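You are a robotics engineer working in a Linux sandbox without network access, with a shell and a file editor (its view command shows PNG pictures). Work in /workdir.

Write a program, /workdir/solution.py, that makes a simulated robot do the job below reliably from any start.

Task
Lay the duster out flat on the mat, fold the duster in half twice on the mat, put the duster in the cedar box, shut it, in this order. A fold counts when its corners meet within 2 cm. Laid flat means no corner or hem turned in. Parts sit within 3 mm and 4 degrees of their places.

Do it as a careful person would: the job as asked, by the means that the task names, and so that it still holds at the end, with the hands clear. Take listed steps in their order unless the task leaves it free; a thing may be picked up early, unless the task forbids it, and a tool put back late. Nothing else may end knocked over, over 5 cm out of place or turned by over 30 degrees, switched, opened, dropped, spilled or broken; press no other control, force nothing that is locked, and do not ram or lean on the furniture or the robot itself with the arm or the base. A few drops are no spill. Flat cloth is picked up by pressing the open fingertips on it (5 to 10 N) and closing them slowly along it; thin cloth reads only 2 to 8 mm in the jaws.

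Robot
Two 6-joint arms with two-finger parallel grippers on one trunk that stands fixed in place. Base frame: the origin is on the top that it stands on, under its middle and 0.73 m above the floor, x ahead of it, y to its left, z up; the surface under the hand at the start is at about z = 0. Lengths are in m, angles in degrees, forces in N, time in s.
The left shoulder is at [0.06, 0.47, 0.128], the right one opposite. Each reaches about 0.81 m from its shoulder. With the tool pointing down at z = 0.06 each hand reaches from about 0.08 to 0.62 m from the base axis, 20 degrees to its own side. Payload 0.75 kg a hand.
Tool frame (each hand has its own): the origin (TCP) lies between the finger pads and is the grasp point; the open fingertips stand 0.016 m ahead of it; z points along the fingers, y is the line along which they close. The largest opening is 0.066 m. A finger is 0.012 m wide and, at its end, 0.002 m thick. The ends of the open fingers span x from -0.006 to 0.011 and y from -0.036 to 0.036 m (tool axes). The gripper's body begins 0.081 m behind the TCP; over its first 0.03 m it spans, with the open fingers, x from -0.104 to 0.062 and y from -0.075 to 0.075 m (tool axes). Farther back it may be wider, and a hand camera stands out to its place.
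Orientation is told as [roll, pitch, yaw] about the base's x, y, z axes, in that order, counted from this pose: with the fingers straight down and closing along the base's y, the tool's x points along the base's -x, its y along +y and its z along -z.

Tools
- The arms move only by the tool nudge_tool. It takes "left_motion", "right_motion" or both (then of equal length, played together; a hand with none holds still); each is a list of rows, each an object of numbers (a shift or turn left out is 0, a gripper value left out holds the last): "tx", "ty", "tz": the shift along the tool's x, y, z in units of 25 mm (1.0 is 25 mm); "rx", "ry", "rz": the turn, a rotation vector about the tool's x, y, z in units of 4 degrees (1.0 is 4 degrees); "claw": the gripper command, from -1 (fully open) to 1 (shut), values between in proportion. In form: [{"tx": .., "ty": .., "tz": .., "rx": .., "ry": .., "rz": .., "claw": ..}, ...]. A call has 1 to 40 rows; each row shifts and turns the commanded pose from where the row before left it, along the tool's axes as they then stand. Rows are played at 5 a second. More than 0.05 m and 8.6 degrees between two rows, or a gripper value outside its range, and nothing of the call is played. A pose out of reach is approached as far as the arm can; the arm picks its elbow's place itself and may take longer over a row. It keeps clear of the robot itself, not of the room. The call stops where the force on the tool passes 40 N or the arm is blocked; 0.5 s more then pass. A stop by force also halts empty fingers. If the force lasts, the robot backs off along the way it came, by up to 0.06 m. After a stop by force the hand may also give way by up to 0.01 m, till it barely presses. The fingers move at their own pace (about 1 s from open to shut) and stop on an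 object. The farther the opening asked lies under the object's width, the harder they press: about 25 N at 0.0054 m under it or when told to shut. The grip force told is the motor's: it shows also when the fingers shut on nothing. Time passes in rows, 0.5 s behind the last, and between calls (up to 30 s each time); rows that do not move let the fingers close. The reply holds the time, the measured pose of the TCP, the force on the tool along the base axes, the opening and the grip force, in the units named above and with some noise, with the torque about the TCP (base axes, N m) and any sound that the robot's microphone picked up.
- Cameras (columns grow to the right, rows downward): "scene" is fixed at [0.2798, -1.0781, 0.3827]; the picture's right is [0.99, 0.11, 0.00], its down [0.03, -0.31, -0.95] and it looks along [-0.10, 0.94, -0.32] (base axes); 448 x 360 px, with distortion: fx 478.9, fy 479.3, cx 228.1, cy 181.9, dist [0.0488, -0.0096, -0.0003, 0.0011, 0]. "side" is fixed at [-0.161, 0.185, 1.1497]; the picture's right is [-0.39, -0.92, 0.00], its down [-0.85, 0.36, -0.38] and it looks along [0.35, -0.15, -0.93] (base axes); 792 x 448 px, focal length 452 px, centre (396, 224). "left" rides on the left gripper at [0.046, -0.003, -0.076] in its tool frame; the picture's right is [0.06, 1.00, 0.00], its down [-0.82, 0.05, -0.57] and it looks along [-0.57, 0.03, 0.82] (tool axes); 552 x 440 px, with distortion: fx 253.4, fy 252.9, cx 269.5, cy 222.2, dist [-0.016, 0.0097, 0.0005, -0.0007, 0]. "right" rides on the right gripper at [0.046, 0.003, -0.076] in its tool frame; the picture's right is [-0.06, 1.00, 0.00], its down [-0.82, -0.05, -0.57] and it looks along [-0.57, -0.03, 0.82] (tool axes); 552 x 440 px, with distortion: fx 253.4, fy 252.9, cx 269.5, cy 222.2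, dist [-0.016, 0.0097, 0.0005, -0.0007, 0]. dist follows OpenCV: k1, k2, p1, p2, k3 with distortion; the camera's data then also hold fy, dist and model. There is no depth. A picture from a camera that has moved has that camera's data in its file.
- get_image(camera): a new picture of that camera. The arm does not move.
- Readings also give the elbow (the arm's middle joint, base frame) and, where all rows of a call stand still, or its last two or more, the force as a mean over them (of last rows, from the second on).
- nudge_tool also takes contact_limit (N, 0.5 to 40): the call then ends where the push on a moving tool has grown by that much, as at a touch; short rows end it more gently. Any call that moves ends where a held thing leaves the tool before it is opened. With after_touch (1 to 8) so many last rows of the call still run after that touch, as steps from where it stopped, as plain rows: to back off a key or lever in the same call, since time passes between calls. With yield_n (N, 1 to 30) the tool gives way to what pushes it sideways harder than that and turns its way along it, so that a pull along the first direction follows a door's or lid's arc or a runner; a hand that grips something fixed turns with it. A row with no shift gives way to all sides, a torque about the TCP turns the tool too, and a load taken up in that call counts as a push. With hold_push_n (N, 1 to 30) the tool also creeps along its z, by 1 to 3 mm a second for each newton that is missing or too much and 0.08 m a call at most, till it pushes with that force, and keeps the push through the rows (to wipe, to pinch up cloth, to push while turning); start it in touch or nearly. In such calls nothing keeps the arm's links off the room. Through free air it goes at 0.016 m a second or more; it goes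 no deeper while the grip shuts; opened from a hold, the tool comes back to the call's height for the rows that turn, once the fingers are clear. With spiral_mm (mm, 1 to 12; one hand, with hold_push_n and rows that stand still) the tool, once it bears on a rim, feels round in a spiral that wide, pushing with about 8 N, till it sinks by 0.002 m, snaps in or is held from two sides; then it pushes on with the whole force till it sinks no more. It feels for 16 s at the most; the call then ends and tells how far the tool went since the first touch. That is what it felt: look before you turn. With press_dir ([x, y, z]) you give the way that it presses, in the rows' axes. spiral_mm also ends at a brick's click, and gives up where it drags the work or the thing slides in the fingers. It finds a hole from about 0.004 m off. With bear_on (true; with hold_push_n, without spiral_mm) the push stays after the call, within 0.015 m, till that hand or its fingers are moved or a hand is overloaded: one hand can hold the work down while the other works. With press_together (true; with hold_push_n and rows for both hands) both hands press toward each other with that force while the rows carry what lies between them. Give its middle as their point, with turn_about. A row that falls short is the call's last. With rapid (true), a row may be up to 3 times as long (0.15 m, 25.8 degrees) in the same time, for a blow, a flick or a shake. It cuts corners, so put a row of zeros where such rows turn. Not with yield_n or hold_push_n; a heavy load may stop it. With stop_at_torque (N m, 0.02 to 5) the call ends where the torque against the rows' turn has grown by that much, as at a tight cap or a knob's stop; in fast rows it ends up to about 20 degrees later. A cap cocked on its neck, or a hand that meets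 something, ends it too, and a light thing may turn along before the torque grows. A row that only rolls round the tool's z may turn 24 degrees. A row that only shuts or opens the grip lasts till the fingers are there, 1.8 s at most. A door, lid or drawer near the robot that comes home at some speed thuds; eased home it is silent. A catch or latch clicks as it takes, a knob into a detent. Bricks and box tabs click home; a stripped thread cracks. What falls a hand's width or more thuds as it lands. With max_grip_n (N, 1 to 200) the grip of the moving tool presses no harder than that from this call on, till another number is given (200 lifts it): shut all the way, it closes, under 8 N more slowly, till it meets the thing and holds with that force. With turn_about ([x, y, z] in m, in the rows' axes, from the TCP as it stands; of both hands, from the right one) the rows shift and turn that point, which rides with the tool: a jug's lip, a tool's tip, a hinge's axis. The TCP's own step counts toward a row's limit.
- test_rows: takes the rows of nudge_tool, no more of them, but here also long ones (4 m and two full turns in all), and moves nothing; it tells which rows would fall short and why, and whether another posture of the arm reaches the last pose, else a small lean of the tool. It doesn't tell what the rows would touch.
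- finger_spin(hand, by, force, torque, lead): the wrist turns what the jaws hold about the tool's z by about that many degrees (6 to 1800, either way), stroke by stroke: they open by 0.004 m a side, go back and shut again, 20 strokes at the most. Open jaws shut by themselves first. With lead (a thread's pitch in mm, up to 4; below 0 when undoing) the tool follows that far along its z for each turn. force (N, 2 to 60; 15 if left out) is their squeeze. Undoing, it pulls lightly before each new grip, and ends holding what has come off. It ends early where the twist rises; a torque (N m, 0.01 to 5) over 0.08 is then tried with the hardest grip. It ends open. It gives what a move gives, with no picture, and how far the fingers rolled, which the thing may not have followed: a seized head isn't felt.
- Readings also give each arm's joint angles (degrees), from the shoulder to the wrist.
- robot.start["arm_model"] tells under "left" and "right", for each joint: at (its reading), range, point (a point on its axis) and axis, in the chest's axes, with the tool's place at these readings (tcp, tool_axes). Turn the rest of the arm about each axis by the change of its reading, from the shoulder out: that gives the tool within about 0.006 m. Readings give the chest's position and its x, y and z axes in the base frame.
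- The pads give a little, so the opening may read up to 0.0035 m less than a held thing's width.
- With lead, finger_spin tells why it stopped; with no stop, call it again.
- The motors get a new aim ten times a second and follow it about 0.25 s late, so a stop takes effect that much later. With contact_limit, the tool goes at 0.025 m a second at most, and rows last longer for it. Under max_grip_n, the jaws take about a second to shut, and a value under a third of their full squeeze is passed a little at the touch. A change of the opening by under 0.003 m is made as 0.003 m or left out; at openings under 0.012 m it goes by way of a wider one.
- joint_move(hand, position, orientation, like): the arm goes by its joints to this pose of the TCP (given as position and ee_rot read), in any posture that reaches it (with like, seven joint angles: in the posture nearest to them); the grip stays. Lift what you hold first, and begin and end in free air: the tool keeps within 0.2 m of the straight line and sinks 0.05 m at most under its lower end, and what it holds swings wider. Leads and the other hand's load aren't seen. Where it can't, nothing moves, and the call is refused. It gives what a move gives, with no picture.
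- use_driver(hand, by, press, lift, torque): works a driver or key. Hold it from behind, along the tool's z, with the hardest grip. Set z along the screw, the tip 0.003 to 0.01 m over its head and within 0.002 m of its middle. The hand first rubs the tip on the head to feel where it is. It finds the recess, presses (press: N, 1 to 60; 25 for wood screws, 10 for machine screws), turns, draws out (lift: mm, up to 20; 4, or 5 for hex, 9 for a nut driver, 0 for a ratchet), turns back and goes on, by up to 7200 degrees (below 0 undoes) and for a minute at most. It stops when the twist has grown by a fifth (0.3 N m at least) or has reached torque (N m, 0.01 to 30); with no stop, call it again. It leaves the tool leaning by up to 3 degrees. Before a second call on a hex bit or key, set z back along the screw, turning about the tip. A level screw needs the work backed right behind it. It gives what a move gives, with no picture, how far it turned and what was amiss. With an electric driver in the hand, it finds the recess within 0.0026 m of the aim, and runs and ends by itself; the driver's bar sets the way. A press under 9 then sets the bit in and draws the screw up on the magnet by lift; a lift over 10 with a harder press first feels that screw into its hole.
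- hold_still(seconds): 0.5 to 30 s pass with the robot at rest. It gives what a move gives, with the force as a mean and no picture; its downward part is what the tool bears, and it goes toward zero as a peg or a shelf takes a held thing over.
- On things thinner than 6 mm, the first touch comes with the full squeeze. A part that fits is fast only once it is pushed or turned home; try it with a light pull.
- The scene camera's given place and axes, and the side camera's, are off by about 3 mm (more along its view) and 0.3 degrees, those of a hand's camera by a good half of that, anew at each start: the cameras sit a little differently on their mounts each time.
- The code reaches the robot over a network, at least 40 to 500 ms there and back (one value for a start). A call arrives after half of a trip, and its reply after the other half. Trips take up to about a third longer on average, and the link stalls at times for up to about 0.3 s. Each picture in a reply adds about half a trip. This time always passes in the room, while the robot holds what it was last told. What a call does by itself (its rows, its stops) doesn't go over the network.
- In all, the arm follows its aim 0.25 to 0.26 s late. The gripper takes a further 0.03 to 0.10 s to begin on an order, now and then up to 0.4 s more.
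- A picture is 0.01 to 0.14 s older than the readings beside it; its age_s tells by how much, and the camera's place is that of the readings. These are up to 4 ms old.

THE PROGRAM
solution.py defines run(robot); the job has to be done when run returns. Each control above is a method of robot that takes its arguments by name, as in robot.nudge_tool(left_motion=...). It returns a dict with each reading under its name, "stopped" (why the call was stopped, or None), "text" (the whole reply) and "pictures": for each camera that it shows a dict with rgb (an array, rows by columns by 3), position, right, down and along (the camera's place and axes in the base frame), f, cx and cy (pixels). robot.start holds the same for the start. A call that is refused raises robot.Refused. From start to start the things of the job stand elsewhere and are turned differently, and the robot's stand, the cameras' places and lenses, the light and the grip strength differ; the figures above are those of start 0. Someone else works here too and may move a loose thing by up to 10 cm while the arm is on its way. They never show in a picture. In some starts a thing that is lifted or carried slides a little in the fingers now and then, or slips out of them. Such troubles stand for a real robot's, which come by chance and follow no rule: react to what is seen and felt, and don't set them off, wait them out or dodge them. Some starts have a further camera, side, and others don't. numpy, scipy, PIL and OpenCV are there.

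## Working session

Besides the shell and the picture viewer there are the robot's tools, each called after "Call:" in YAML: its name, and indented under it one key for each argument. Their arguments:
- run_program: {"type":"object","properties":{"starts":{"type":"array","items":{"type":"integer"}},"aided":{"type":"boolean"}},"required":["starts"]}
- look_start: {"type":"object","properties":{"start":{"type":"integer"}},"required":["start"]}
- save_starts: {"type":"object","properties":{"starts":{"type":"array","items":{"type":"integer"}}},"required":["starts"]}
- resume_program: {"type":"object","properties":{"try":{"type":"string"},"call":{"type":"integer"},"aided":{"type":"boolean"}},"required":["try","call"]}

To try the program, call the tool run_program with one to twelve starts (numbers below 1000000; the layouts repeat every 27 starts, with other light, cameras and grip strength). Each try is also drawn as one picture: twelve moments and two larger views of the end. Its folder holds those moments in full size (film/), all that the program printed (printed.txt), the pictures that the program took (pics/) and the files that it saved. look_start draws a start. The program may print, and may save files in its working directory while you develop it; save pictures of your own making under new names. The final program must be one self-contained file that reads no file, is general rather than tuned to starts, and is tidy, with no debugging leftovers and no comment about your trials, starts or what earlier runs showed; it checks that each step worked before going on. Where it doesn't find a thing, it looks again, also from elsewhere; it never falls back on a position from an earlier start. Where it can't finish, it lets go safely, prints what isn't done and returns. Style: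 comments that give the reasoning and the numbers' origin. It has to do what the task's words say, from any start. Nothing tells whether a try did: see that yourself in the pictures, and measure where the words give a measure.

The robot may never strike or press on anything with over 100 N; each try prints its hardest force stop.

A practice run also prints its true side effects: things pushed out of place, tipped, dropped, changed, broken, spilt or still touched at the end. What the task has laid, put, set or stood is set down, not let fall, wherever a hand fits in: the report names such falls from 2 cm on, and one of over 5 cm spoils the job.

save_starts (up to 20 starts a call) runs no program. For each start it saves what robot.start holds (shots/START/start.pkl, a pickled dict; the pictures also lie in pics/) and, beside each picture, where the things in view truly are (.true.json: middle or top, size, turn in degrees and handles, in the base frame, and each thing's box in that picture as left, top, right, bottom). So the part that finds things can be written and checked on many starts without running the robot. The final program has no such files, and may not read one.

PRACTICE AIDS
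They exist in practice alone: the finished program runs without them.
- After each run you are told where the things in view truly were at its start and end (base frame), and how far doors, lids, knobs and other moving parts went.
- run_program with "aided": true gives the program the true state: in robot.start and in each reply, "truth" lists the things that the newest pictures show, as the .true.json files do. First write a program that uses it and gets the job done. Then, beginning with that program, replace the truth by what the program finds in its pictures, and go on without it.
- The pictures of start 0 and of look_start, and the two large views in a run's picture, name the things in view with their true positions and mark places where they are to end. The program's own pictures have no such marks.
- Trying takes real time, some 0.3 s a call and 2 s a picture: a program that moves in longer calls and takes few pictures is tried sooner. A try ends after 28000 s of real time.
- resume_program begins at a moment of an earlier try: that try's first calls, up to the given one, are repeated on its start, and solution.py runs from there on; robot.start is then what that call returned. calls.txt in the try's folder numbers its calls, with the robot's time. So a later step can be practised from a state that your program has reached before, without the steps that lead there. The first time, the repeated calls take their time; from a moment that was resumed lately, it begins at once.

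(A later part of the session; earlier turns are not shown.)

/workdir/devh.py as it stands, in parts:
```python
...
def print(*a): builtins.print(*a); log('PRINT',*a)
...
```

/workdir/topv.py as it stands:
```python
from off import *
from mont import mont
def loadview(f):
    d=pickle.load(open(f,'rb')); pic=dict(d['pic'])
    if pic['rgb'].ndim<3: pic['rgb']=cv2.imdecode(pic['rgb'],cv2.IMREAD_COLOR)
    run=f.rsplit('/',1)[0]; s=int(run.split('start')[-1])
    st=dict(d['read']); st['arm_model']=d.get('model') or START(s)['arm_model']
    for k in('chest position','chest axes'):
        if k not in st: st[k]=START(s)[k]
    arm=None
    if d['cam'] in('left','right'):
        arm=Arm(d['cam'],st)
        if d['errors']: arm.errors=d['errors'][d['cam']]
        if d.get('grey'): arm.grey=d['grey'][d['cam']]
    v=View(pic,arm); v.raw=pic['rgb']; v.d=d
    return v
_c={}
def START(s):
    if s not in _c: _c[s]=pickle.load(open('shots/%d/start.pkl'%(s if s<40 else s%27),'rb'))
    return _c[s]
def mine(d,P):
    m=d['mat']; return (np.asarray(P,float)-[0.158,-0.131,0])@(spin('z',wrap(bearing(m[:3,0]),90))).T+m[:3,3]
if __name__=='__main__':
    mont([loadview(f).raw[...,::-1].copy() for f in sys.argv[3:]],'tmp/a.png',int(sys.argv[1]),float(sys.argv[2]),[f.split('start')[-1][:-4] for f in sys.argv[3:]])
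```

```bash
cd /workdir; cat src/30_view.py src/40_mat.py src/55_box.py; cat devh.py
```

```text
# ---------------------------------------------------------------- pictures

def sample(image, pixels):
    """The image's values at an array of (column, row) places; NaN outside of it."""
    flat = pixels.reshape(-1, 2).astype(np.float32)
    count = len(flat)
    flat = np.vstack([flat, np.zeros((-count % 1000, 2), np.float32)]).reshape(-1, 1000, 2)
    values = cv2.remap(image, flat, None, cv2.INTER_LINEAR, borderValue=(np.nan,) * 3)
    return values.reshape(-1, *image.shape[2:])[:count].reshape(pixels.shape[:-1] + image.shape[2:])


def disc(radius):
    return cv2.getStructuringElement(cv2.MORPH_ELLIPSE, (2 * radius + 1,) * 2)


def grow(mask, radius):
    return cv2.dilate(mask.astype(np.uint8), disc(radius)) > 0


def shrink(mask, radius):
    return ~grow(~mask, radius)


def blur(image, sigma):
    return cv2.GaussianBlur(image.astype(np.float32), (0, 0), sigma)


class View:
    """A picture with its camera's true pose."""

    def __init__(self, picture, arm=None):
        self.rgb = blur(picture["rgb"], 0.7)
        self.focal = vec(picture["f"], picture.get("fy", picture["f"]))
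        self.middle = vec(picture["cx"], picture["cy"])
        self.distortion = vec(picture.get("dist", np.zeros(5)))
        left, _, right = np.linalg.svd(np.array([picture[k] for k in ("right", "down", "along")]).T)
        self.told = self.pose = pose_of(picture["position"], left @ right)
        self.arm = arm
        if arm is not None:
            self.angles, self.tool = arm.angles, arm.pose
            self.pose = arm.camera_pose(self.angles, self.told)

    def project(self, points, pose=None):
        pose = self.pose if pose is None else pose
        q = (points - pose[:3, 3]) @ pose[:3, :3]
        x, y = (q[..., i] / np.maximum(q[..., 2], 1e-3) for i in (0, 1))
        r2 = np.minimum(x * x + y * y, 3.0)     # the lens model holds within the picture only
        k1, k2, p1, p2, k3 = self.distortion
        k = 1 + r2 * (k1 + r2 * (k2 + r2 * k3))
        bent = np.stack([x * k + 2 * p1 * x * y + p2 * (r2 + 2 * x * x),
                         y * k + 2 * p2 * x * y + p1 * (r2 + 2 * y * y)], -1)
        pixels = np.clip(bent * self.focal + self.middle, -1e4, 1e4)
        return np.where(q[..., 2:] > 1e-3, pixels, -1e4)

    def rays(self, pixels):
        """Directions in the camera's own axes."""
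        K = np.array([[self.focal[0], 0, self.middle[0]], [0, self.focal[1], self.middle[1]], [0, 0, 1]])
        flat = cv2.undistortPoints(np.asarray(pixels, float).reshape(-1, 1, 2), K, self.distortion)
        return np.c_[flat.reshape(-1, 2), np.ones(len(flat))]

    def on_level(self, pixels, height=0.0):
        return hit_level(self.pose, self.rays(pixels), height)


def hit_level(pose, rays, height=0.0):
    """Where a camera's rays meet the level at this height."""
    rays = rays @ pose[:3, :3].T
    return pose[:3, 3] + rays * ((height - pose[2, 3]) / np.minimum(rays[:, 2:], -1e-3))


class Chart:
    """A square map of the bench seen from above: rows run along x and columns along y."""

    def __init__(self, middle, size, cell):
        self.cell = cell
        self.origin = np.asarray(middle[:2], float) - size / 2
        steps = np.arange(round(size / cell) + 1) * cell
        self.places = self.origin + np.stack(np.meshgrid(steps, steps, indexing="ij"), -1)

    def draw(self, view, image, height=0.0, pose=None):
        points = np.dstack([self.places, np.full(self.places.shape[:2], height)])
        return sample(image.astype(np.float32), view.project(points, pose))

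    def at(self, layer, places):
        return sample(layer.astype(np.float32), ((places - self.origin) / self.cell)[..., ::-1])
# ---------------------------------------------------------------- the mat as a yardstick

# The cutting mat is 0.40 m square, with light lines every 40 mm and a dark rim 8 mm wide.
MAT_SIZE = 0.40
MAT_LINES = np.arange(-4, 5) * 0.04
MAT_RIM = MAT_SIZE / 2 - 0.004


def mat_marks():
    """Points on the lines, clear of their crossings: place, normal, and +1 if light, -1 if dark."""
    along = vec(np.add.outer(MAT_LINES[:-1], [0.012, 0.028]).ravel(), -0.172, 0.172)
    marks = [(np.roll([offset, spot], axis), np.roll([1, 0], axis), 1 if abs(offset) < MAT_RIM else -1)
             for axis in (0, 1) for offset in vec(MAT_LINES, -MAT_RIM, MAT_RIM) for spot in along]
    places, normals, signs = (np.array(column, float) for column in zip(*marks))
    return np.pad(places, ((0, 0), (0, 1))), np.pad(normals, ((0, 0), (0, 1))), signs


def grey_shades(view):
    """Log brightness, without the black fingers and the warm-coloured cloth and wood."""
    rgb = blur(view.rgb, 1.2)
    brightest = rgb.max(2)
    black = brightest < 0.27 * np.percentile(brightest, 80)
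    warm = rgb[..., 0] - rgb[..., 2] > 0.35 * brightest
    return np.where(grow(black | warm, 1), np.nan, np.log(view.rgb.mean(2) + 4)).astype(np.float32)


def grid_attitude(view, shades):
    """The camera's true attitude and the grid's yaw, from lines that must cross at right angles."""
    lines = cv2.createLineSegmentDetector(scale=1.0, quant=0.7).detect(view.rgb.mean(2).astype(np.uint8))[0]
    if lines is None:
        return None
    ends = lines.reshape(-1, 2, 2)
    lengths = np.linalg.norm(ends[:, 0] - ends[:, 1], axis=1)
    clear = np.where(grow(np.isnan(shades), 3), np.nan, 0).astype(np.float32)
    steep = (view.rays(ends.mean(1)) @ view.pose[:3, :3].T)[:, 2] < -0.5
    keep = (lengths > 10) & np.isfinite(sample(clear, ends.mean(1))) & steep
    if keep.sum() < 20:
        return None
    planes = np.cross(view.rays(ends[keep, 0]), view.rays(ends[keep, 1])) @ view.pose[:3, :3].T
    best = (0.0, None, None)
    for tilt in np.radians(np.mgrid[-10:10.1:0.5, -10:10.1:0.5].reshape(2, -1).T):
        turn = rotation(vec(tilt, 0))
        level = planes @ turn.T
        fourfold = np.exp(4j * np.arctan2(level[:, 1], level[:, 0]))
        mean = np.sum(lengths[keep] * fourfold)
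        for width in (0.4, 0.1):
            agree = lengths[keep] / (1 + (np.angle(fourfold / mean) / width) ** 2)
            mean = np.sum(agree * fourfold)
        if agree.sum() > best[0]:
            best = (agree.sum(), turn @ view.pose[:3, :3], np.degrees(np.angle(mean)) / 4)
    return best[1:]


def rough_mat_fit(view, shades, mat=None):
    """The camera's pose over the mat to some millimetres, by sliding the grid over a top view."""
    found = grid_attitude(view, shades)
    if found is None:
        return None
    R, yaw = found
    if mat is not None:
        yaw = bearing(mat[:3, 0]) + wrap(yaw - bearing(mat[:3, 0]), 90)
    # The hand is turned about its fingertips, which the readings place well.
    tcp = view.arm.pose[:3, 3]
    camera = pose_of(tcp + R @ view.pose[:3, :3].T @ (view.pose[:3, 3] - tcp), R)
    camera = pose_of(np.zeros(3), spin("z", -yaw)) @ camera
    chart = Chart(camera[:3, 3], 1.3, 0.002)
    top = chart.draw(view, shades, pose=camera)
    places, normals, signs = mat_marks()
    score = 0
    for axis in (0, 1):
        for sign, reach, most in ((1, 3, 0.08), (-1, 4, 0.3)):
            ridge = np.minimum(*(sign * (top - np.roll(top, by, axis)) for by in (reach, -reach)))
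            ridge = blur(np.clip(np.nan_to_num(ridge), 0, most), 2.0)
            comb = np.zeros((201, 201), np.float32)
            cells = np.round(places[(normals[:, axis] > 0) & (signs == sign), :2] / chart.cell).astype(int)
            comb[tuple(cells.T + 100)] = 1
            score = score + cv2.filter2D(ridge - blur(ridge, 10), -1, comb, borderType=cv2.BORDER_CONSTANT)
    if mat is not None:
        expected = spin("z", -yaw)[:2, :2] @ mat[:2, 3]
        score = np.where(np.linalg.norm(chart.places - expected, axis=2) < 0.07, score, -1)
    middle = chart.places[np.unravel_index(np.argmax(score), score.shape)]
    return shifted(camera, -vec(middle, 0))


def fine_mat_fit(view, shades, camera, reaches=(0.012, 0.008, 0.004, 0.003)):
    """Fits the camera's pose over the mat to the lines; gives it and its covariance, or None."""
    places, normals, signs = mat_marks()
    beside = np.where(signs > 0, 0.005, 0.008)[:, None, None] * normals[:, None]
    for reach in reaches:
        offsets = np.arange(-reach, reach + 1e-6, 0.0005)
        probes = places[:, None] + normals[:, None] * offsets[:, None]
        on, before, behind = (sample(shades, view.project(probes + k * beside, camera)) for k in (0, -1, 1))
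        ridge = np.minimum((on - before) * signs[:, None], (on - behind) * signs[:, None])
        whole = np.isfinite(ridge).all(1)
        ridge = cv2.GaussianBlur(np.nan_to_num(ridge), (5, 1), 0)
        peak, height = ridge.argmax(1), ridge.max(1)
        seen = whole & (height > np.where(signs > 0, 0.03, 0.12)) & (peak > 0) & (peak < len(offsets) - 1)
        if min(np.sum(seen & (normals[:, axis] > 0)) for axis in (0, 1)) < 15:
            return None
        near_peak = np.abs(np.arange(len(offsets)) - peak[:, None]) < 8
        weights = (np.clip(ridge - 0.6 * height[:, None], 0, None) * near_peak)[seen]
        found = places[seen] + normals[seen] * (weights @ offsets / weights.sum(1))[:, None]
        rays = view.rays(view.project(found, camera))
        # 0.4 pixels, as they fall on the mat.
        distance = np.linalg.norm(places[seen] - camera[:3, 3], axis=1)
        spread = 0.4 * distance ** 2 / camera[2, 3] / view.focal[0] + 0.0002

        def misses(change):
            hits = hit_level(camera @ pose_of(change[:3], rotation(change[3:])), rays)
            return ((hits - places[seen]) * normals[seen]).sum(1) / spread

        fit = least_squares(misses, np.zeros(6), loss="soft_l1")
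        camera = camera @ pose_of(fit.x[:3], rotation(fit.x[3:]))
    # A grid that is one line off loses a rim; a bad fit leaves most marks off their lines.
    rim_shown = whole & (signs < 0)
    if np.median(np.abs(fit.fun)) > 0.4 or np.sum(seen & (signs < 0)) < max(8, 0.6 * rim_shown.sum()):
        return None
    return camera, np.linalg.inv(fit.jac.T @ fit.jac)


class Calibration:
    """Finds the mat and the arms' errors together, from the hand cameras' views of its grid."""

    def __init__(self, rig):
        self.rig = rig
        self.mat = None
        self.sights = []

    def count(self, arm):
        return sum(view.arm is arm for view, _, _ in self.sights)

    def add(self, view):
        shades = grey_shades(view)
        fit = None
        if self.count(view.arm) >= 3:
            fit = fine_mat_fit(view, shades, inverse(self.mat) @ view.pose)
        if fit is None:
            camera = rough_mat_fit(view, shades, self.mat)
            fit = camera is not None and fine_mat_fit(view, shades, camera)
        if not fit:
            return False
        camera, covariance = fit
        if self.mat is None:
            rough = view.pose @ inverse(camera)
            self.mat = pose_of(vec(rough[:2, 3], 0), spin("z", bearing(rough[:3, 0])))
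        # Play in the gears adds about 0.4 mm and 0.07 degrees that no fixed offset explains.
        covariance = covariance + np.diag(vec([0.0004] * 3, np.radians([0.07] * 3)) ** 2)
        self.sights.append((view, camera, np.linalg.cholesky(np.linalg.inv(covariance)).T))
        self.solve()
        view.pose = view.arm.camera_pose(view.angles, view.told)
        return True

    def solve(self):
        arms = self.rig.arms

        def unpack(x):
            errors = dict(zip(arms, x[3:].reshape(2, -1) * ERROR_SPREAD))
            return pose_of(vec(x[:2] * 0.01, 0), spin("z", x[2])), errors

        def misses(x):
            mat, errors = unpack(x)
            parts = [x[3:]]
            for view, camera, weight in self.sights:
                miss = inverse(mat @ camera) @ view.arm.camera_pose(view.angles, view.told, errors[view.arm])
                parts.append(weight @ vec(miss[:3, 3], rotvec_of(miss[:3, :3])))
            return np.concatenate(parts)

        guess = vec(self.mat[:2, 3] / 0.01, bearing(self.mat[:3, 0]), *(arm.errors / ERROR_SPREAD for arm in arms))
        fit = least_squares(misses, guess, loss="soft_l1", f_scale=2.5, max_nfev=8)
        self.mat, errors = unpack(fit.x)
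        for arm in arms:
            arm.errors = errors[arm]
# ---------------------------------------------------------------- seeing the box and its lid

# Measured on the parts.  Heights count from the bench; box and lid stand on a board 11 mm thick.
BOX_OUTER, BOX_INNER = 0.194, 0.180
BOX_FLOOR, BOX_RIM = 0.017, 0.059
LID_ON_BOARD, LID_ON_BOX = 0.022, 0.064     # the height of the lid's upper face
KNOB_HEIGHT, KNOB_WIDTH = 0.018, 0.0255


def log_colours(view, darkest=0.3):
    """Log of red, green and blue; NaN where the black fingers are in the way."""
    brightest = view.rgb.max(2)
    black = grow(shrink(brightest < darkest * np.percentile(brightest, 80), 4), 7)
    return np.where(black[..., None], np.nan, np.log(view.rgb + 6)).astype(np.float32)


def colours_at(view, colours, places, height):
    return sample(colours, view.project(np.dstack([places, np.full(places.shape[:2], height)])))


def contrast(inner, outer):
    """How unlike two log colours are; hue counts more than brightness, which shadows change."""
    step = inner - outer
    return np.sqrt(step.mean(-1) ** 2 + 9 * (step[..., 0] - step[..., 1]) ** 2)


def edge_offsets(view, colours, places, normals, height, reach, strength_of=contrast, probes=(-0.001, 0.001)):
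    """How far along each normal the strongest edge lies (NaN if none does), and which are in view."""
    offsets = np.arange(-reach, reach + 1e-6, 0.00025)
    strength = strength_of(*(colours_at(view, colours, places[:, None] + normals[:, None] * (offsets[:, None] + by),
                                        height) for by in probes))
    in_view = np.isfinite(strength).all(1)
    strength = np.nan_to_num(strength)
    peak, most = strength.argmax(1), strength.max(1)
    weights = np.clip(strength - 0.7 * most[:, None], 1e-9, None)
    weights *= np.abs(np.arange(len(offsets)) - peak[:, None]) < 6
    seen = in_view & (most > 0.06) & (peak > 0) & (peak < len(offsets) - 1)
    return np.where(seen, weights @ offsets / weights.sum(1), np.nan), in_view


def robust_fit(A, offsets):
    """Solves A x = offsets in spite of stray edges; tells which rows agree within 1 mm."""
    seen = np.isfinite(offsets)
    if seen.sum() < 12:
        return np.zeros(A.shape[1]), seen & False
    x = least_squares(lambda x: A[seen] @ x - 1000 * offsets[seen], np.zeros(A.shape[1]),
                      loss="cauchy", f_scale=0.5).x / 1000
    return x, np.abs(A @ x - offsets) < 0.001


def square_marks(size, yaw):
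    """Points along a square's sides, and their outward normals."""
    normals = np.repeat([heading(yaw + 90 * side) for side in range(4)], 25, axis=0)
    along = np.tile(np.linspace(-0.45, 0.45, 25), 4) * size
    return normals * size / 2 + normals[:, ::-1] * [-1, 1] * along[:, None], normals, along


def search_square(view, height, sizes, knob):
    """The middle and yaw of the wooden square that fits best, by sliding it over top views."""
    colours, cell, best = log_colours(view), 0.002, (0.0, None, None)
    run = round(min(sizes) / cell)
    for yaw in range(0, 90, 3):
        grid = Chart((0, 0), 0.6, cell).places @ spin("z", yaw)[:2, :2].T + view.pose[:2, 3]
        top, sides = colours_at(view, colours, grid, height), []
        for axis in (0, 1):
            edges = np.nan_to_num(contrast(np.roll(top, 1, axis), np.roll(top, -1, axis)))
            lines = cv2.blur(np.minimum(edges, 0.3), (run, 1) if axis == 0 else (1, run))
            sides += [np.roll(lines, round(sign * size / 2 / cell), axis) for size in sizes for sign in (1, -1)]
        wood = np.nan_to_num(top[..., 0] - top[..., 1]) > 0.2
        score = np.sqrt(np.maximum(sides, 0)).mean(0) * (cv2.blur(wood.astype(np.float32), (run, run)) > 0.4)
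        if knob and wood.any():
            red = colours_at(view, colours, grid, height + KNOB_HEIGHT)[..., 0]
            red = np.nan_to_num(red, nan=np.median(top[..., 0][wood]))
            score *= cv2.blur(red, (31, 31)) - cv2.blur(red, (9, 9)) > 0.1
        if score.max() > best[0]:
            best = (score.max(), grid[np.unravel_index(score.argmax(), score.shape)], yaw)
    return best[1:]


def box_in(view):
    """The open box's middle and yaw, from the inner edge of its rim; None if it does not show."""
    middle, yaw = search_square(view, BOX_RIM, (BOX_OUTER, BOX_INNER), knob=False)
    if middle is None:
        return None
    for reach in (0.009, 0.004, 0.003):
        places, normals, along = square_marks(BOX_INNER, yaw)
        # The rim's top is lighter than the wall inside.
        offsets, in_view = edge_offsets(view, log_colours(view), middle + places, normals, BOX_RIM, reach,
                                        lambda wall, rim: (rim - wall).mean(-1))
        change, agree = robust_fit(np.c_[normals, -along, np.ones(len(along))], offsets)
        middle, yaw = middle + change[:2], yaw + np.degrees(change[2])
    sound = agree.reshape(4, -1).sum(1).min() >= 5 and agree.sum() > 0.7 * in_view.sum() and abs(change[3]) < 0.0025
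    return (middle, wrap(yaw, 90)) if sound else None


def knob_in(view, middle, height):
    """The middle of the dark knob on a lid at this height; None if it is not near 'middle'."""
    normals = np.array([heading(angle) for angle in range(0, 360, 6)])
    colours = log_colours(view, darkest=0)      # the knob is nearly as dark as the fingers
    for reach in (0.009, 0.004, 0.002):
        # The head's rounded edge shows as a dark line, which its shadow does not displace.
        offsets, _ = edge_offsets(view, colours, middle + normals * KNOB_WIDTH / 2, normals, height + KNOB_HEIGHT, reach,
                                  lambda top, edge, lid: (np.minimum(top, lid) - edge).mean(-1), (-0.002, 0, 0.002))
        change, agree = robust_fit(normals, offsets)
        middle = middle + change
    return middle if agree.mean() > 0.45 else None


def lid_in(view, height):
    """The lid's middle, its yaw and how far it lies above this height; None if it does not show."""
    middle, yaw = search_square(view, height, (BOX_OUTER,), knob=True)
    middle = None if middle is None else knob_in(view, middle, height)
    if middle is None:
        return None
    for reach in (0.007, 0.004):
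        places, normals, along = square_marks(BOX_OUTER, yaw)
        # Each side may be off by itself: the board's edge, or the lid's flank, shows right beside it.
        offsets, _ = edge_offsets(view, log_colours(view), middle + places, normals, height, reach)
        change, agree = robust_fit(np.c_[np.repeat(np.eye(4), 25, axis=0), -along], offsets)
        yaw += np.degrees(change[4])
    # A lid that lies higher is nearer to the camera and looks larger.
    rise = change[:4].mean() / (BOX_OUTER / 2) * (view.pose[2, 3] - height)
    return (middle, wrap(yaw, 90), rise) if agree.sum() >= 35 else None
import os, pickle, builtins, time, traceback
np.set_printoptions(precision=4,suppress=True,linewidth=200,legacy='1.25')
LOG=open('log.txt','a',buffering=1)
def log(*a): builtins.print(*a,file=LOG)
def print(*a): builtins.print(*a); log('PRINT',*a)
START=int(os.getcwd().split('start')[-1].split('_')[0])
mm=lambda x: np.round(np.asarray(x,float)*1000).astype(int).tolist()
class Spy:
    """wraps the robot: logs every call and keeps pictures"""
    def __init__(s,robot): s.r=robot; s.start=robot.start; s.Refused=robot.Refused; s.n=0; s.calls=0; s.truth={t['name']:t for t in robot.start.get('truth',[])}; s.last=robot.start; s.job=None; s.tag=''; s.outs=0; s.kind='start'; s.tests=0
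    def __getattr__(s,name):
        def call(**kw):
            r=getattr(s.r,name)(**kw); s.calls+=1
            for t in r.get('truth',[]): s.truth[t['name']]=t
            if name=='get_image':
                s.n+=1; pic=dict(r['pictures'][kw['camera']]); pic['rgb']=cv2.imencode('.png',pic['rgb'])[1]; j=s.job
                pickle.dump(dict(cam=kw['camera'],pic=pic,read={k:v for k,v in s.last.items() if k not in('pictures','truth')},truth=dict(s.truth),tag=s.tag,model=s.start['arm_model'],
                    errors={a.name:a.errors for a in j.rig.arms} if j else None,grey={a.name:a.grey for a in j.rig.arms} if j else None,mat=j.scout.calibration.mat if j else None),open('look%03d.pkl'%s.n,'wb'))
                log(' #%d look %d %s'%(s.calls,s.n,kw['camera']),s.tag)
            elif name=='test_rows':
                s.tests+=1
                if 'short' in r['text']: log(' #%d test'%s.calls,r['text'][:260].replace('\n',' | '))
            elif 'left_position' in r:
                s.last=r
                for h in('left','right'):
                    if h+'_motion' in kw or kw.get('hand')==h:
                        log(' #%d t%.1f'%(s.calls,r['t']),h[0],len(kw.get(h+'_motion',[])),r[h+'_position'],r[h+'_ee_rot'],'F',r.get(h+'_mean force',r[h+'_ft_force']),'w',r[h+'_width'],r[h+'_finger_force'],{k:v for k,v in kw.items() if 'motion' not in k} or '',('STOP '+r['stopped'][:110]) if r['stopped'] else '',[l[:150] for l in r['text'].split('\n') if 'short' in l or 'sound' in l or 'heard' in l] or '')
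            return r
        return call
    def mine(s,P):
        m=s.job.scout.calibration.mat
        return (np.asarray(P,float)-[0.158,-0.131,0])@(spin('z',wrap(bearing(m[:3,0]),90))).T+m[:3,3]
    def corners(s): return s.mine(s.truth['duster']['own_corners']) if 'duster' in s.truth else None
    def now(s): return 't%.0f #%d'%(s.last.get('t',0),s.calls)
SPY=None
def patch(owner,name):
    def deco(f):
        old=getattr(owner,name); setattr(owner,name,lambda *a,**k: f(old,*a,**k)); return f
    return deco
@patch(Outline,'add')
def _(old,o,view): o.__dict__.setdefault('looks',[]).append(SPY.n); return old(o,view)
@patch(Quad,'__init__')
def _(old,q,o):
    old(q,o); SPY.outs+=1; c=SPY.corners(); d=SPY.truth.get('duster',{})
    tr=''
    if c is not None: tr='true sides %s diag %s open %s top %s'%(mm([norm((c[i]-c[(i+1)%4])[:2]) for i in range(4)]),mm([norm((c[0]-c[2])[:2]),norm((c[1]-c[3])[:2])]),d['lies_open'],d['top_z'])+' z%s'%mm([c[np.linalg.norm(c[:,:2]-k,axis=1).argmin(),2] for k in q.corners])
    log('QUAD',SPY.outs,SPY.kind,SPY.now(),'open %.2f'%o.openness,'mid',mm(q.middle),'sides',mm(q.sides),'diag',mm(q.diagonals),'blunt',mm(q.blunt),'tip',[int(o.angles(0.01)[(i+np.arange(-8,9))%len(o.rim)].min()) for i in np.linalg.norm(o.rim[:,None]-q.corners,axis=2).argmin(0)],'stray',mm(q.stray),tr)
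    pickle.dump(dict(rim=o.rim,truth=c,tag=SPY.kind,looks=list(o.looks),open=o.openness,height=o.height,quad=q.corners,duster=d,call=SPY.calls),open('out%03d.pkl'%SPY.outs,'wb'))
def mark(pts):
    f='out%03d.pkl'%SPY.outs; o=pickle.load(open(f,'rb')); o['marks']=pts; pickle.dump(o,open(f,'wb'))
@patch(Job,'next_move')
def _(old,job,q,*a):
    o=q.outline; log('HEMS',[(round(d,1),int(norm(o.rim[a]-o.rim[b])*1000),int(bearing(o.rim[b]-o.rim[a]))) for d,a,b in o.hems()[:4]])
    kind,plan=old(job,q,*a); SPY.kind=kind; return kind,plan
_ff=first_feasible
def first_feasible(rig,makers,wooden=None):
    t0=time.process_time(); n=[0]; k=SPY.tests
    def count():
        for m in makers: n[0]+=1; yield m
    p=_ff(rig,count(),wooden); log('PLAN',type(p).__name__,'tried',n[0],'tests',SPY.tests-k,'cpu %.1f'%(time.process_time()-t0),mm(getattr(p,'end',0)))
    if hasattr(p,'grips'): mark([g.spot for g in p.grips.values()])
    return p
@patch(Lay,'carry')
def _(old,p,rig,*a):
    ok=old(p,rig,*a); log('ACT',SPY.kind,ok,mm([a.width*10 for a in p.grips]),SPY.now())
    if not ok: SPY.kind+='-x'
    return ok
@patch(Lay,'take')
def _(old,p,rig,*a):
    ok=old(p,rig,*a)
    if not ok: log('ACT',SPY.kind,'missed',mm([a.width*10 for a in p.grips]),SPY.now()); SPY.kind+='-m'
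    return ok
@patch(Job,'make_move')
def _(old,job,*a):
    try: return old(job,*a)
    except Trouble as t: log('TROUBLE',t,SPY.now()); SPY.kind+='-t'; raise
@patch(Wipe,'carry')
def _(old,p,rig): old(p,rig); log('ACT',SPY.kind,SPY.now())
@patch(Job,'fold')
def _(old,job,q,folds,*a): SPY.kind='F1' if folds is first_folds else 'F2'; log('STEP',SPY.kind,SPY.now()); return old(job,q,folds,*a)
@patch(Job,'stow')
def _(old,job,q): SPY.kind='box'; log('STEP stow',SPY.now()); return old(job,q)
@patch(Job,'shut')
def _(old,job): log('STEP shut',SPY.now()); return old(job)
@patch(Stow,'take')
def _(old,p,rig):
    mark([p.corner]); ok=old(p,rig); log('ACT beak',ok,p.arm.width,mm(p.arm.tip-vec(p.corner,0)),SPY.now()); return ok
@patch(Shut,'take')
def _(old,p,rig):
    h=old(p,rig); log('ACT knob',h is not None,p.arm.width,SPY.now()); return h
@patch(Scout,'find')
def _(old,s,name,*a):
    f=old(s,name,*a); t=SPY.truth.get('cedar '+name); log('FOUND',name,np.round(f[0]*1000,1),np.round(f[1:],4),(np.round(SPY.mine(t['centre'])*1000,1),t['yaw'],t['tilt']) if t else '',SPY.now()); return f
@patch(Scout,'calibrate')
def _(old,s):
    old(s); c=s.calibration; log('CAL',[c.count(a) for a in s.rig.arms],mm(c.mat[:2,3]),round(bearing(c.mat[:3,0]),1),[a.grey for a in s.rig.arms],SPY.now())
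    pickle.dump(({a.name:a.errors for a in s.rig.arms},c.mat,SPY.start['arm_model'],{a.name:a.grey for a in s.rig.arms}),open('/workdir/tmp/cal%d.pkl'%START,'wb'))
@patch(Job,'__init__')
def _(old,job,robot): old(job,robot); SPY.job=job
def TP(x,y,z,yaw,lean=0): return tip_pose(vec(x,y,z),attitude(yaw,lean))
def rejob(boot='cal'):
    errors,mat,model,*grey=pickle.load(open('/workdir/tmp/%s%d.pkl'%(boot,START),'rb'))
    st=dict(SPY.start)
    if 'left_position' not in st: st.update(SPY.hold_still(seconds=0.5))
    st['arm_model']=model; SPY.start=st; SPY.last=st; job=Job(SPY); job.scout.calibration.mat=mat
    for a in job.rig.arms: a.errors=errors[a.name]; a.grey=grey[0][a.name] if grey else None; a.view.pose=a.camera_pose(a.view.angles,a.view.told); a.view.tool=a.pose
    return job
def shot(cam='scene',tag=''):
    SPY.tag=tag; SPY.get_image(camera=cam); SPY.tag=''
_run=run
def main(): _run(SPY)
def run(robot):
    global SPY
    SPY=Spy(robot)
    try: main()
    except Exception: log('CRASH',traceback.format_exc())
    log('END',SPY.now())
_pinch=pinch
def pinch(rig,grips,bite,push):
    fold=SPY.kind[0]=='F'; c0=SPY.corners()
    ok=_pinch(rig,grips,bite,push)
    if fold and c0 is not None:
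        SPY.tag='pinched'; rig.look(rig.right); SPY.tag=''
        c=SPY.corners(); o=np.argsort(c0[:,0]+0.1*c0[:,1])
        log('PINCHED',[(mm((a.tip-vec(g.spot,0))*10),round(np.degrees(np.arcsin(a.pose[2,1])),1)) for a,g in grips.items()],[(a.width,SPY.last[a.name+'_finger_force']) for a in grips],'spots',mm([g.spot for g in grips.values()]),'corners',mm(c0[o,:2]),'moved',mm((c-c0)[o,:2]))
    return ok
@patch(Rig,'follow')
def _(old,rig,stages,**k):
    r=old(rig,stages,**k)
    if SPY.kind[0]=='F' and holding(rig.arms) and SPY.corners() is not None:
        shot(tag='held'); c=SPY.corners(); log('HELD',mm([a.tip for a in rig.arms]),[a.width for a in rig.arms],mm(c))
    return r

def gaps():
    c=SPY.corners(); return mm([norm(c[i]-c[j]) for i,j in ((0,1),(1,2),(2,3),(3,0),(0,2),(1,3))])
```

```bash
cd /workdir; for s in 24 28 32 26 25 27; do echo "=== $s"; grep -E "PINCHED|HELD|STEP F|PRINT|CAL" runs/060_start$s/log.txt | cut -c1-260; done; cat sheet.py; cat cornv.py; cat pinv.py; cat scv.py
```

```text
=== 24
CAL [5, 5] [159, -132] 0.1 [array([168.0645, 178.9491, 185.3292], dtype=float32), array([167.194 , 162.1746, 161.7039], dtype=float32)] t42 #32
STEP F1 t190 #119
PINCHED [([-2, -24, 20], -0.1), ([-13, 21, 44], -0.3)] [(0.0027, 9.4), (0.0027, 11.6)] spots [[207, -29], [207, -257]] corners [[72, -281], [68, -6], [342, -281], [342, -13]] moved [[18, -1], [21, 2], [-18, -2], [-17, 3]]
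HELD [[104, -226, 145], [330, -237, 147]] [0.0027, 0.0026] [[78, -236, 29], [89, -217, 21], [354, -230, 26], [350, -237, 23]]
HELD [[103, -48, 4], [329, -60, 4]] [0.0026, 0.0026] [[74, -167, 3], [79, -166, 1], [350, -175, 1], [348, -181, 5]]
STEP F2 t242 #140
PINCHED [([6, -59, 54], -0.0), ([24, 42, 92], 0.0)] [(0.0032, 32.6), (0.0048, 5.5)] spots [[216, -60], [211, -163]] corners [[74, -172], [80, -170], [347, -185], [350, -179]] moved [[23, 8], [19, 8], [-39, -6], [-20, -4]]
HELD [[135, -68, 148], [134, -167, 155]] [0.0032, 0.0046] [[126, -169, 31], [128, -170, 26], [143, -186, 28], [151, -198, 49]]
HELD [[301, -68, 15], [305, -167, 12]] [0.0032, 0.0044] [[186, -168, 3], [189, -165, 2], [191, -180, 1], [215, -189, 1]]
PRINT Done: the duster is folded twice and lies in the shut box.
=== 28
CAL [5, 5] [159, -130] 0.2 [array([164.0504, 175.3843, 177.2857], dtype=float32), array([171.0685, 171.5565, 169.0492], dtype=float32)] t40 #32
STEP F1 t263 #159
PINCHED [([8, -13, 38], 0.1), ([17, 35, 32], -0.4)] [(0.0024, 33.3), (0.0024, 33.2)] spots [[208, -30], [202, -256]] corners [[70, -269], [72, 3], [336, -288], [342, -21]] moved [[19, -1], [18, 1], [-16, -1], [-20, 4]]
HELD [[106, -223, 141], [331, -235, 149]] [0.0024, 0.0024] [[81, -230, 27], [97, -206, 23], [358, -213, 32], [344, -260, 33]]
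HELD [[106, -43, 5], [329, -61, 5]] [0.0021, 0.0024] [[67, -160, 3], [80, -160, 1], [354, -174, 1], [341, -179, 15]]
STEP F2 t310 #179
PINCHED [([5, -58, 69], 0.6), ([14, 35, 90], 0.1)] [(0.0035, 33.0), (0.0032, 33.5)] spots [[215, -64], [207, -166]] corners [[67, -166], [81, -168], [337, -189], [352, -182]] moved [[42, -14], [15, 10], [-28, 3], [-23, -1]]
HELD [[131, -64, 144], [132, -168, 153]] [0.0035, 0.0032] [[133, -189, 52], [144, -159, 29], [148, -187, 26], [168, -184, 55]]
HELD [[293, -66, 12], [298, -166, 10]] [0.0035, 0.0032] [[202, -189, 1], [185, -163, 1], [186, -182, 4], [233, -170, 1]]
PRINT Starting over: the duster came unfolded in the box.
PRINT Gave up: the duster will not lie flat.  Not done: lay the duster out flat; fold it once; fold it again; put it in the box; shut the box.
=== 32
CAL [5, 5] [157, -132] -0.4 [array([135.194 , 144.5361, 143.4539], dtype=float32), array([158.5224, 163.1577, 157.7256], dtype=float32)] t48 #32
STEP F1 t215 #121
PINCHED [([3, -19, 31], 0.0), ([13, 24, 27], -0.3)] [(0.0024, 33.3), (0.003, 5.8)] spots [[210, -35], [208, -262]] corners [[67, -275], [73, -5], [343, -291], [348, -20]] moved [[21, -2], [20, 3], [-19, -3], [-18, 2]]
HELD [[103, -226, 143], [329, -240, 147]] [0.0024, 0.0027] [[76, -243, 30], [87, -234, 19], [357, -227, 26], [344, -242, 24]]
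HELD [[104, -46, 4], [330, -65, 3]] [0.0021, 0.0027] [[70, -162, 4], [77, -162, 1], [350, -184, 1], [341, -186, 4]]
STEP F2 t266 #145
PINCHED [([-2, -53, 57], 0.1), ([23, 40, 83], 0.0)] [(0.0063, 20.7), (0.0039, 11.5)] spots [[215, -64], [209, -168]] corners [[74, -173], [80, -171], [341, -190], [349, -188]] moved [[22, 6], [21, 5], [-40, -5], [-21, -2]]
HELD [[129, -68, 145], [130, -172, 149]] [0.0036, 0.0039] [[118, -180, 32], [119, -170, 25], [132, -191, 23], [138, -195, 44]]
HELD [[292, -67, 13], [296, -166, 12]] [0.0036, 0.0039] [[180, -172, 5], [177, -161, 1], [188, -182, 1], [224, -189, 1]]
PRINT Starting over: the duster came unfolded in the box.
PRINT Gave up: the duster will not lie flat.  Not done: lay the duster out flat; fold it once; fold it again; put it in the box; shut the box.
=== 26
CAL [5, 5] [155, -133] -0.2 [array([172.4147, 172.5617, 164.243 ], dtype=float32), array([168.4401, 162.7996, 151.772 ], dtype=float32)] t40 #32
STEP F1 t176 #109
PINCHED [([11, -33, 47], 0.1), ([10, 22, 24], -0.0)] [(0.0023, 29.3), (0.0027, 9.8)] spots [[210, -36], [204, -265]] corners [[65, -279], [72, -5], [338, -293], [348, -21]] moved [[23, -3], [20, -1], [-17, -3], [-18, 1]]
HELD [[98, -226, 143], [327, -238, 148]] [0.0023, 0.0027] [[74, -242, 25], [90, -246, 20], [355, -230, 28], [345, -249, 27]]
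HELD [[99, -51, 6], [327, -63, 4]] [0.0023, 0.0027] [[67, -170, 3], [72, -166, 1], [347, -179, 1], [342, -185, 7]]
PRINT Starting over: the fold's corners do not meet.
PRINT Gave up: the duster will not lie flat.  Not done: lay the duster out flat; fold it once; fold it again; put it in the box; shut the box.
=== 25
CAL [5, 5] [153, -134] -0.3 [array([178.6494, 177.3784, 167.6959], dtype=float32), array([170.3531, 166.1371, 154.3985], dtype=float32)] t43 #32
STEP F1 t445 #240
PINCHED [([10, -35, 40], 0.2), ([13, 19, 25], -0.5)] [(0.0025, 31.6), (0.0025, 31.1)] spots [[209, -28], [200, -255]] corners [[61, -268], [74, 0], [333, -280], [338, -7]] moved [[24, -4], [21, -1], [-17, 0], [-15, 2]]
HELD [[100, -229, 144], [324, -238, 147]] [0.0025, 0.0025] [[76, -224, 25], [79, -246, 33], [345, -236, 27], [345, -227, 29]]
HELD [[100, -49, 4], [323, -63, 4]] [0.0022, 0.0022] [[68, -164, 5], [73, -165, 13], [341, -183, 5], [342, -179, 1]]
PRINT Starting over: the fold's corners do not meet.
PRINT Gave up: the duster will not lie flat.  Not done: lay the duster out flat; fold it once; fold it again; put it in the box; shut the box.
=== 27
CAL [5, 5] [155, -130] 0.2 [array([162.8607, 157.428 , 142.9657], dtype=float32), array([143.8784, 141.3697, 128.9789], dtype=float32)] t42 #32
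STEP F1 t276 #164
PINCHED [([-25, -33, 50], -0.1), ([13, 45, 37], -0.1)] [(0.0025, 22.1), (0.0025, 20.6)] spots [[201, -27], [205, -253]] corners [[69, -270], [65, 2], [341, -276], [338, -9]] moved [[20, -3], [16, 0], [-19, -4], [-19, 4]]
HELD [[103, -227, 154], [327, -231, 154]] [0.0025, 0.0025] [[73, -259, 39], [87, -242, 31], [355, -221, 31], [345, -242, 33]]
HELD [[102, -49, 5], [327, -53, 12]] [0.0025, 0.0025] [[74, -170, 2], [81, -169, 1], [358, -164, 1], [347, -170, 12]]
PRINT Starting over: the fold's corners do not meet.
PRINT Gave up: the duster will not lie flat.  Not done: lay the duster out flat; fold it once; fold it again; put it in the box; shut the box.
# sheet.py RUN cols size start... : one row (or more) per start
from outv import *
run,cols,size=sys.argv[1],int(sys.argv[2]),float(sys.argv[3]); ims=[];labs=[]
ds=sorted(glob.glob('runs/%s_start*'%run),key=lambda d:int(d.split('start')[-1]))
for d in ds:
    if sys.argv[4:] and d.split('start')[-1] not in sys.argv[4:]: continue
    r=[outim(f,size,1590//cols) for f in sorted(glob.glob(d+'/out*.pkl'))]
    ims+=[x[0] for x in r]; labs+=[x[1] for x in r]
    while len(ims)%cols: ims.append(ims[-1]*0); labs.append('')
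mont(ims,'tmp/a.png',cols,1,labs)
# cornv.py out*.pkl : zoomed corners
from topv import *
def corners(f,size=0.07,n=195):
    o=pickle.load(open(f,'rb')); run=f.rsplit('/',1)[0]; vs=[loadview('%s/look%03d.pkl'%(run,k)) for k in o['looks']]; out=[]
    for p in o['quad']:
        ch=Chart(p+0.01*unit(o['quad'].mean(0)-p),size,size/n); P=np.dstack([ch.places,np.full(ch.places.shape[:2],o['height'])]); Q=np.zeros(P.shape[:2]); im=np.zeros(P.shape,np.uint8)
        for v in vs:
            q=sight_quality(P,v,v.pose,v.tool); b=q>Q; Q[b]=q[b]; im[b]=np.nan_to_num(ch.draw(v,v.raw,o['height']))[b][:,::-1]
        px=lambda p: tuple(int(x) for x in np.round((np.asarray(p)[:2]-ch.origin)/ch.cell)[::-1])
        for r in o['rim']: cv2.circle(im,px(r),0,(255,255,255),1)
        z=''
        for c in (o['truth'] if o['truth'] is not None else []):
            cv2.circle(im,px(c),3,(255,0,0),1)
            if norm(c[:2]-p)<0.05: z+=' z%d'%(c[2]*1000+.5)
        out.append((im,f.split('start')[-1][:-4]+z))
    return out
if __name__=='__main__':
    r=sum([corners(f) for f in sys.argv[1:]],[]); mont([x[0] for x in r],'tmp/a.png',8,1,[x[1] for x in r])
from topv import *
cols=int(sys.argv[1]); sc=float(sys.argv[2]); ims=[cv2.resize(np.clip(loadview(f).raw[60:250,120:430,::-1]**0.7*5.5,0,255).astype(np.uint8),None,fx=sc,fy=sc,interpolation=cv2.INTER_CUBIC) for f in sys.argv[3:]]
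mont(ims,'tmp/a.png',cols,1,[f.split('start')[-1][:-4] for f in sys.argv[3:]])
# scv.py cols scale half files... : crops of scene pictures round the duster
from topv import *
cols,scale,half=int(sys.argv[1]),float(sys.argv[2]),int(sys.argv[3]); ims=[];labs=[]
for f in sys.argv[4:]:
    v=loadview(f)
    if v.d['cam']!='scene': continue
    t=v.d['truth'].get('duster'); c=v.project(vec(t['centre'] if t else (0.21,-0.14,0.03))).astype(int)
    im=np.pad(v.raw[...,::-1],((200,200),(200,200),(0,0))); c=c+200
    ims.append(cv2.resize(im[c[1]-half:c[1]+half*2//3,c[0]-half:c[0]+half],None,fx=scale,fy=scale,interpolation=cv2.INTER_CUBIC)); labs.append(f.split('start')[-1][:-4]+v.d['tag'])
mont(ims,'tmp/a.png',cols,1,labs)
```

```bash
cd /workdir; python3 - <<'E'
import pickle
o=pickle.load(open('runs/060_start32/out006.pkl','rb')); print(o['duster']); print(o['quad'],o['call'])
E
sed -n '/STEP F2/,/ACT F2/p' runs/060_start32/log.txt | cut -c1-200 | head -60; cat build.py; ls tmp | head -80
```

```text
{'name': 'duster', 'centre': [0.216, -0.115, 0.003], 'corners': [[0.075, -0.173, 0.003], [0.351, -0.186, 0.001], [0.356, -0.053, 0.007], [0.084, -0.036, 0.004]], 'top_z': 0.013, 'own_corners': [[0.075, -0.173, 0.003], [0.081, -0.171, 0.001], [0.351, -0.186, 0.001], [0.343, -0.188, 0.003]], 'lies_open': 0.52}
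[[ 0.07279478 -0.17359883]
 [ 0.34839464 -0.19001281]
 [ 0.35505305 -0.05023443]
 [ 0.08392975 -0.03851401]] 145
STEP F2 t266 #145
 #146 t269.2 r 8 [0.2695, -0.2692, 0.2099] [2.1, 1.4, 54.7] F [6.7, 7.3, 2.3] w 0.0657 0.0   
PLAN Lay tried 1 tests 1 cpu 0.3 [307, -117]
 #148 t273.4 l 13 [0.2141, -0.0532, 0.0446] [-0.8, -29.3, -92.0] F [0.5, -1.3, 3.6] w 0.066 0.0   
 #148 t273.4 r 13 [0.2136, -0.1842, 0.0441] [-3.8, -45.1, 91.2] F [-0.1, 1.2, 3.8] w 0.0657 0.3   
 #149 t274.6 l 2 [0.2152, -0.0553, 0.0438] [-0.9, -30.1, -91.2] F [-0.5, 1.4, 3.7] w 0.066 0.0   
 #149 t274.6 r 2 [0.2144, -0.181, 0.0418] [-3.5, -45.6, 89.8] F [-1.9, -3.6, 3.4] w 0.0657 0.0   
 #150 t276.6 l 6 [0.2157, -0.0559, 0.0321] [-0.9, -30.2, -91.0] F [0.74, -2.1, 4.58] w 0.066 0.1   
 #150 t276.6 r 6 [0.2168, -0.1786, 0.0305] [-3.7, -45.8, 89.8] F [-0.64, 0.97, 4.73] w 0.0657 0.0   
 #151 t278.4 l 5 [0.2151, -0.056, 0.0219] [-1.1, -30.2, -91.1] F [0.15, 0.07, 5.32] w 0.063 0.3   
 #151 t278.4 r 5 [0.2187, -0.1766, 0.0232] [-4.0, -46.3, 89.6] F [0.63, -0.38, 7.7] w 0.063 0.4   
 #152 t280.0 l 4 [0.2155, -0.0566, 0.0215] [-1.1, -30.5, -91.1] F [-1.07, 2.71, 8.36] w 0.063 0.0   
 #152 t280.0 r 4 [0.219, -0.1763, 0.0231] [-4.0, -46.4, 89.5] F [-1.17, -2.41, 11.4] w 0.063 0.4   
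 #153 t281.6 l 4 [0.2156, -0.0571, 0.0215] [-1.1, -30.7, -91.1] F [-1.11, 3.17, 9.31] w 0.063 0.0   
 #153 t281.6 r 4 [0.219, -0.1758, 0.0229] [-4.1, -46.5, 89.6] F [-2.48, -3.11, 13.62] w 0.063 0.1   
 #154 t283.2 l 4 [0.2158, -0.0574, 0.0214] [-1.1, -30.8, -91.0] F [-2.45, 6.08, 10.61] w 0.063 0.0   
 #155 t284.9 l 4 [0.216, -0.0579, 0.0213] [-1.1, -30.9, -91.0] F [-1.4, 3.65, 10.79] w 0.063 0.0   
 #156 t286.5 l 4 [0.2161, -0.0584, 0.0216] [-1.0, -31.1, -91.0] F [-1.23, 3.48, 11.68] w 0.063 0.1   
 #157 t288.1 l 4 [0.2162, -0.0584, 0.0216] [-1.0, -31.1, -91.0] F [-1.14, 3.83, 11.89] w 0.063 0.1   
 #158 t298.4 l 15 [0.215, -0.0612, 0.0215] [-0.9, -31.6, -91.0] F [-1.11, 1.54, 8.93] w 0.0063 20.7   
 #158 t298.4 r 15 [0.219, -0.1741, 0.0232] [-4.2, -47.1, 89.9] F [-0.48, 0.56, 9.88] w 0.0039 11.5   
 #159 look 30 right pinched
PINCHED [([-2, -53, 57], 0.1), ([23, 40, 83], 0.0)] [(0.0063, 20.7), (0.0039, 11.5)] spots [[215, -64], [209, -168]] corners [[74, -173], [80, -171], [341, -190], [349, -188]] moved [[22, 6], [21, 5],
 #160 t302.4 l 12 [0.1289, -0.06, 0.1611] [-1.4, -29.4, -88.3] F [2.6, -21.4, -0.2] w 0.0036 33.3   
 #160 t302.4 r 12 [0.1319, -0.1815, 0.1641] [-1.5, -44.8, 93.9] F [4.7, 16.4, 2.4] w 0.0039 11.2   
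 #161 look 31 scene held
HELD [[129, -68, 145], [130, -172, 149]] [0.0036, 0.0039] [[118, -180, 32], [119, -170, 25], [132, -191, 23], [138, -195, 44]]
 #162 t304.2 l 3 [0.1288, -0.0598, 0.1614] [-1.3, -29.5, -88.4] F [2.55, -21.32, -0.35] w 0.0036 32.7   
 #162 t304.2 r 3 [0.1315, -0.1815, 0.164] [-1.4, -44.9, 93.9] F [3.55, 16.19, 1.33] w 0.0039 11.1   
 #163 t307.2 l 11 [0.2921, -0.0584, 0.0286] [-1.3, -29.8, -88.4] F [-6.6, 5.3, 6.2] w 0.0036 32.9   
 #163 t307.2 r 11 [0.3049, -0.1764, 0.0276] [-3.7, -46.5, 95.7] F [-8.2, 2.4, 13.0] w 0.0039 11.2   
 #164 look 32 scene held
HELD [[292, -67, 13], [296, -166, 12]] [0.0036, 0.0039] [[180, -172, 5], [177, -161, 1], [188, -182, 1], [224, -189, 1]]
ACT F2 True [36, 39] t307 #164
import sys,glob
def lib(upto='99'): return '\n\n'.join(open(f).read() for f in sorted(glob.glob('/workdir/src/[0-9]*.py')) if f.split('/')[-1][:2]<=upto)
if __name__=='__main__':
    s=lib(sys.argv[1] if len(sys.argv)>1 else '99')
    for f in sys.argv[2:]: s+='\n\n'+open(f).read()
    open('/workdir/solution.py','w').write(s); compile(s,'solution.py','exec')
a.png
b.png
boot0.pkl
boot1.pkl
boot10.pkl
boot11.pkl
boot2.pkl
boot3.pkl
boot4.pkl
boot5.pkl
boot6.pkl
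boot7.pkl
boot8.pkl
boot9.pkl
cal12.pkl
cal13.pkl
cal14.pkl
cal15.pkl
cal16.pkl
cal17.pkl
cal18.pkl
cal19.pkl
cal20.pkl
cal21.pkl
cal22.pkl
cal23.pkl
cal24.pkl
cal25.pkl
cal26.pkl
cal27.pkl
cal28.pkl
cal29.pkl
cal30.pkl
cal31.pkl
cal32.pkl
cal33.pkl
cal34.pkl
cal35.pkl
cal_006_start1.pkl
cal_006_start2.pkl
cal_006_start3.pkl
cal_006_start4.pkl
col.py
exp_batch.py
exp_feas.py
old
reach.py
src_0427
src_1145
src_1240
src_1415
t1.py
t2.py
tips.py
zoom.py
```

```bash
cd /workdir; python3 sheet.py 060 11 0.46 25 27 29 30 31 34 35
```

```text
(no output)
```

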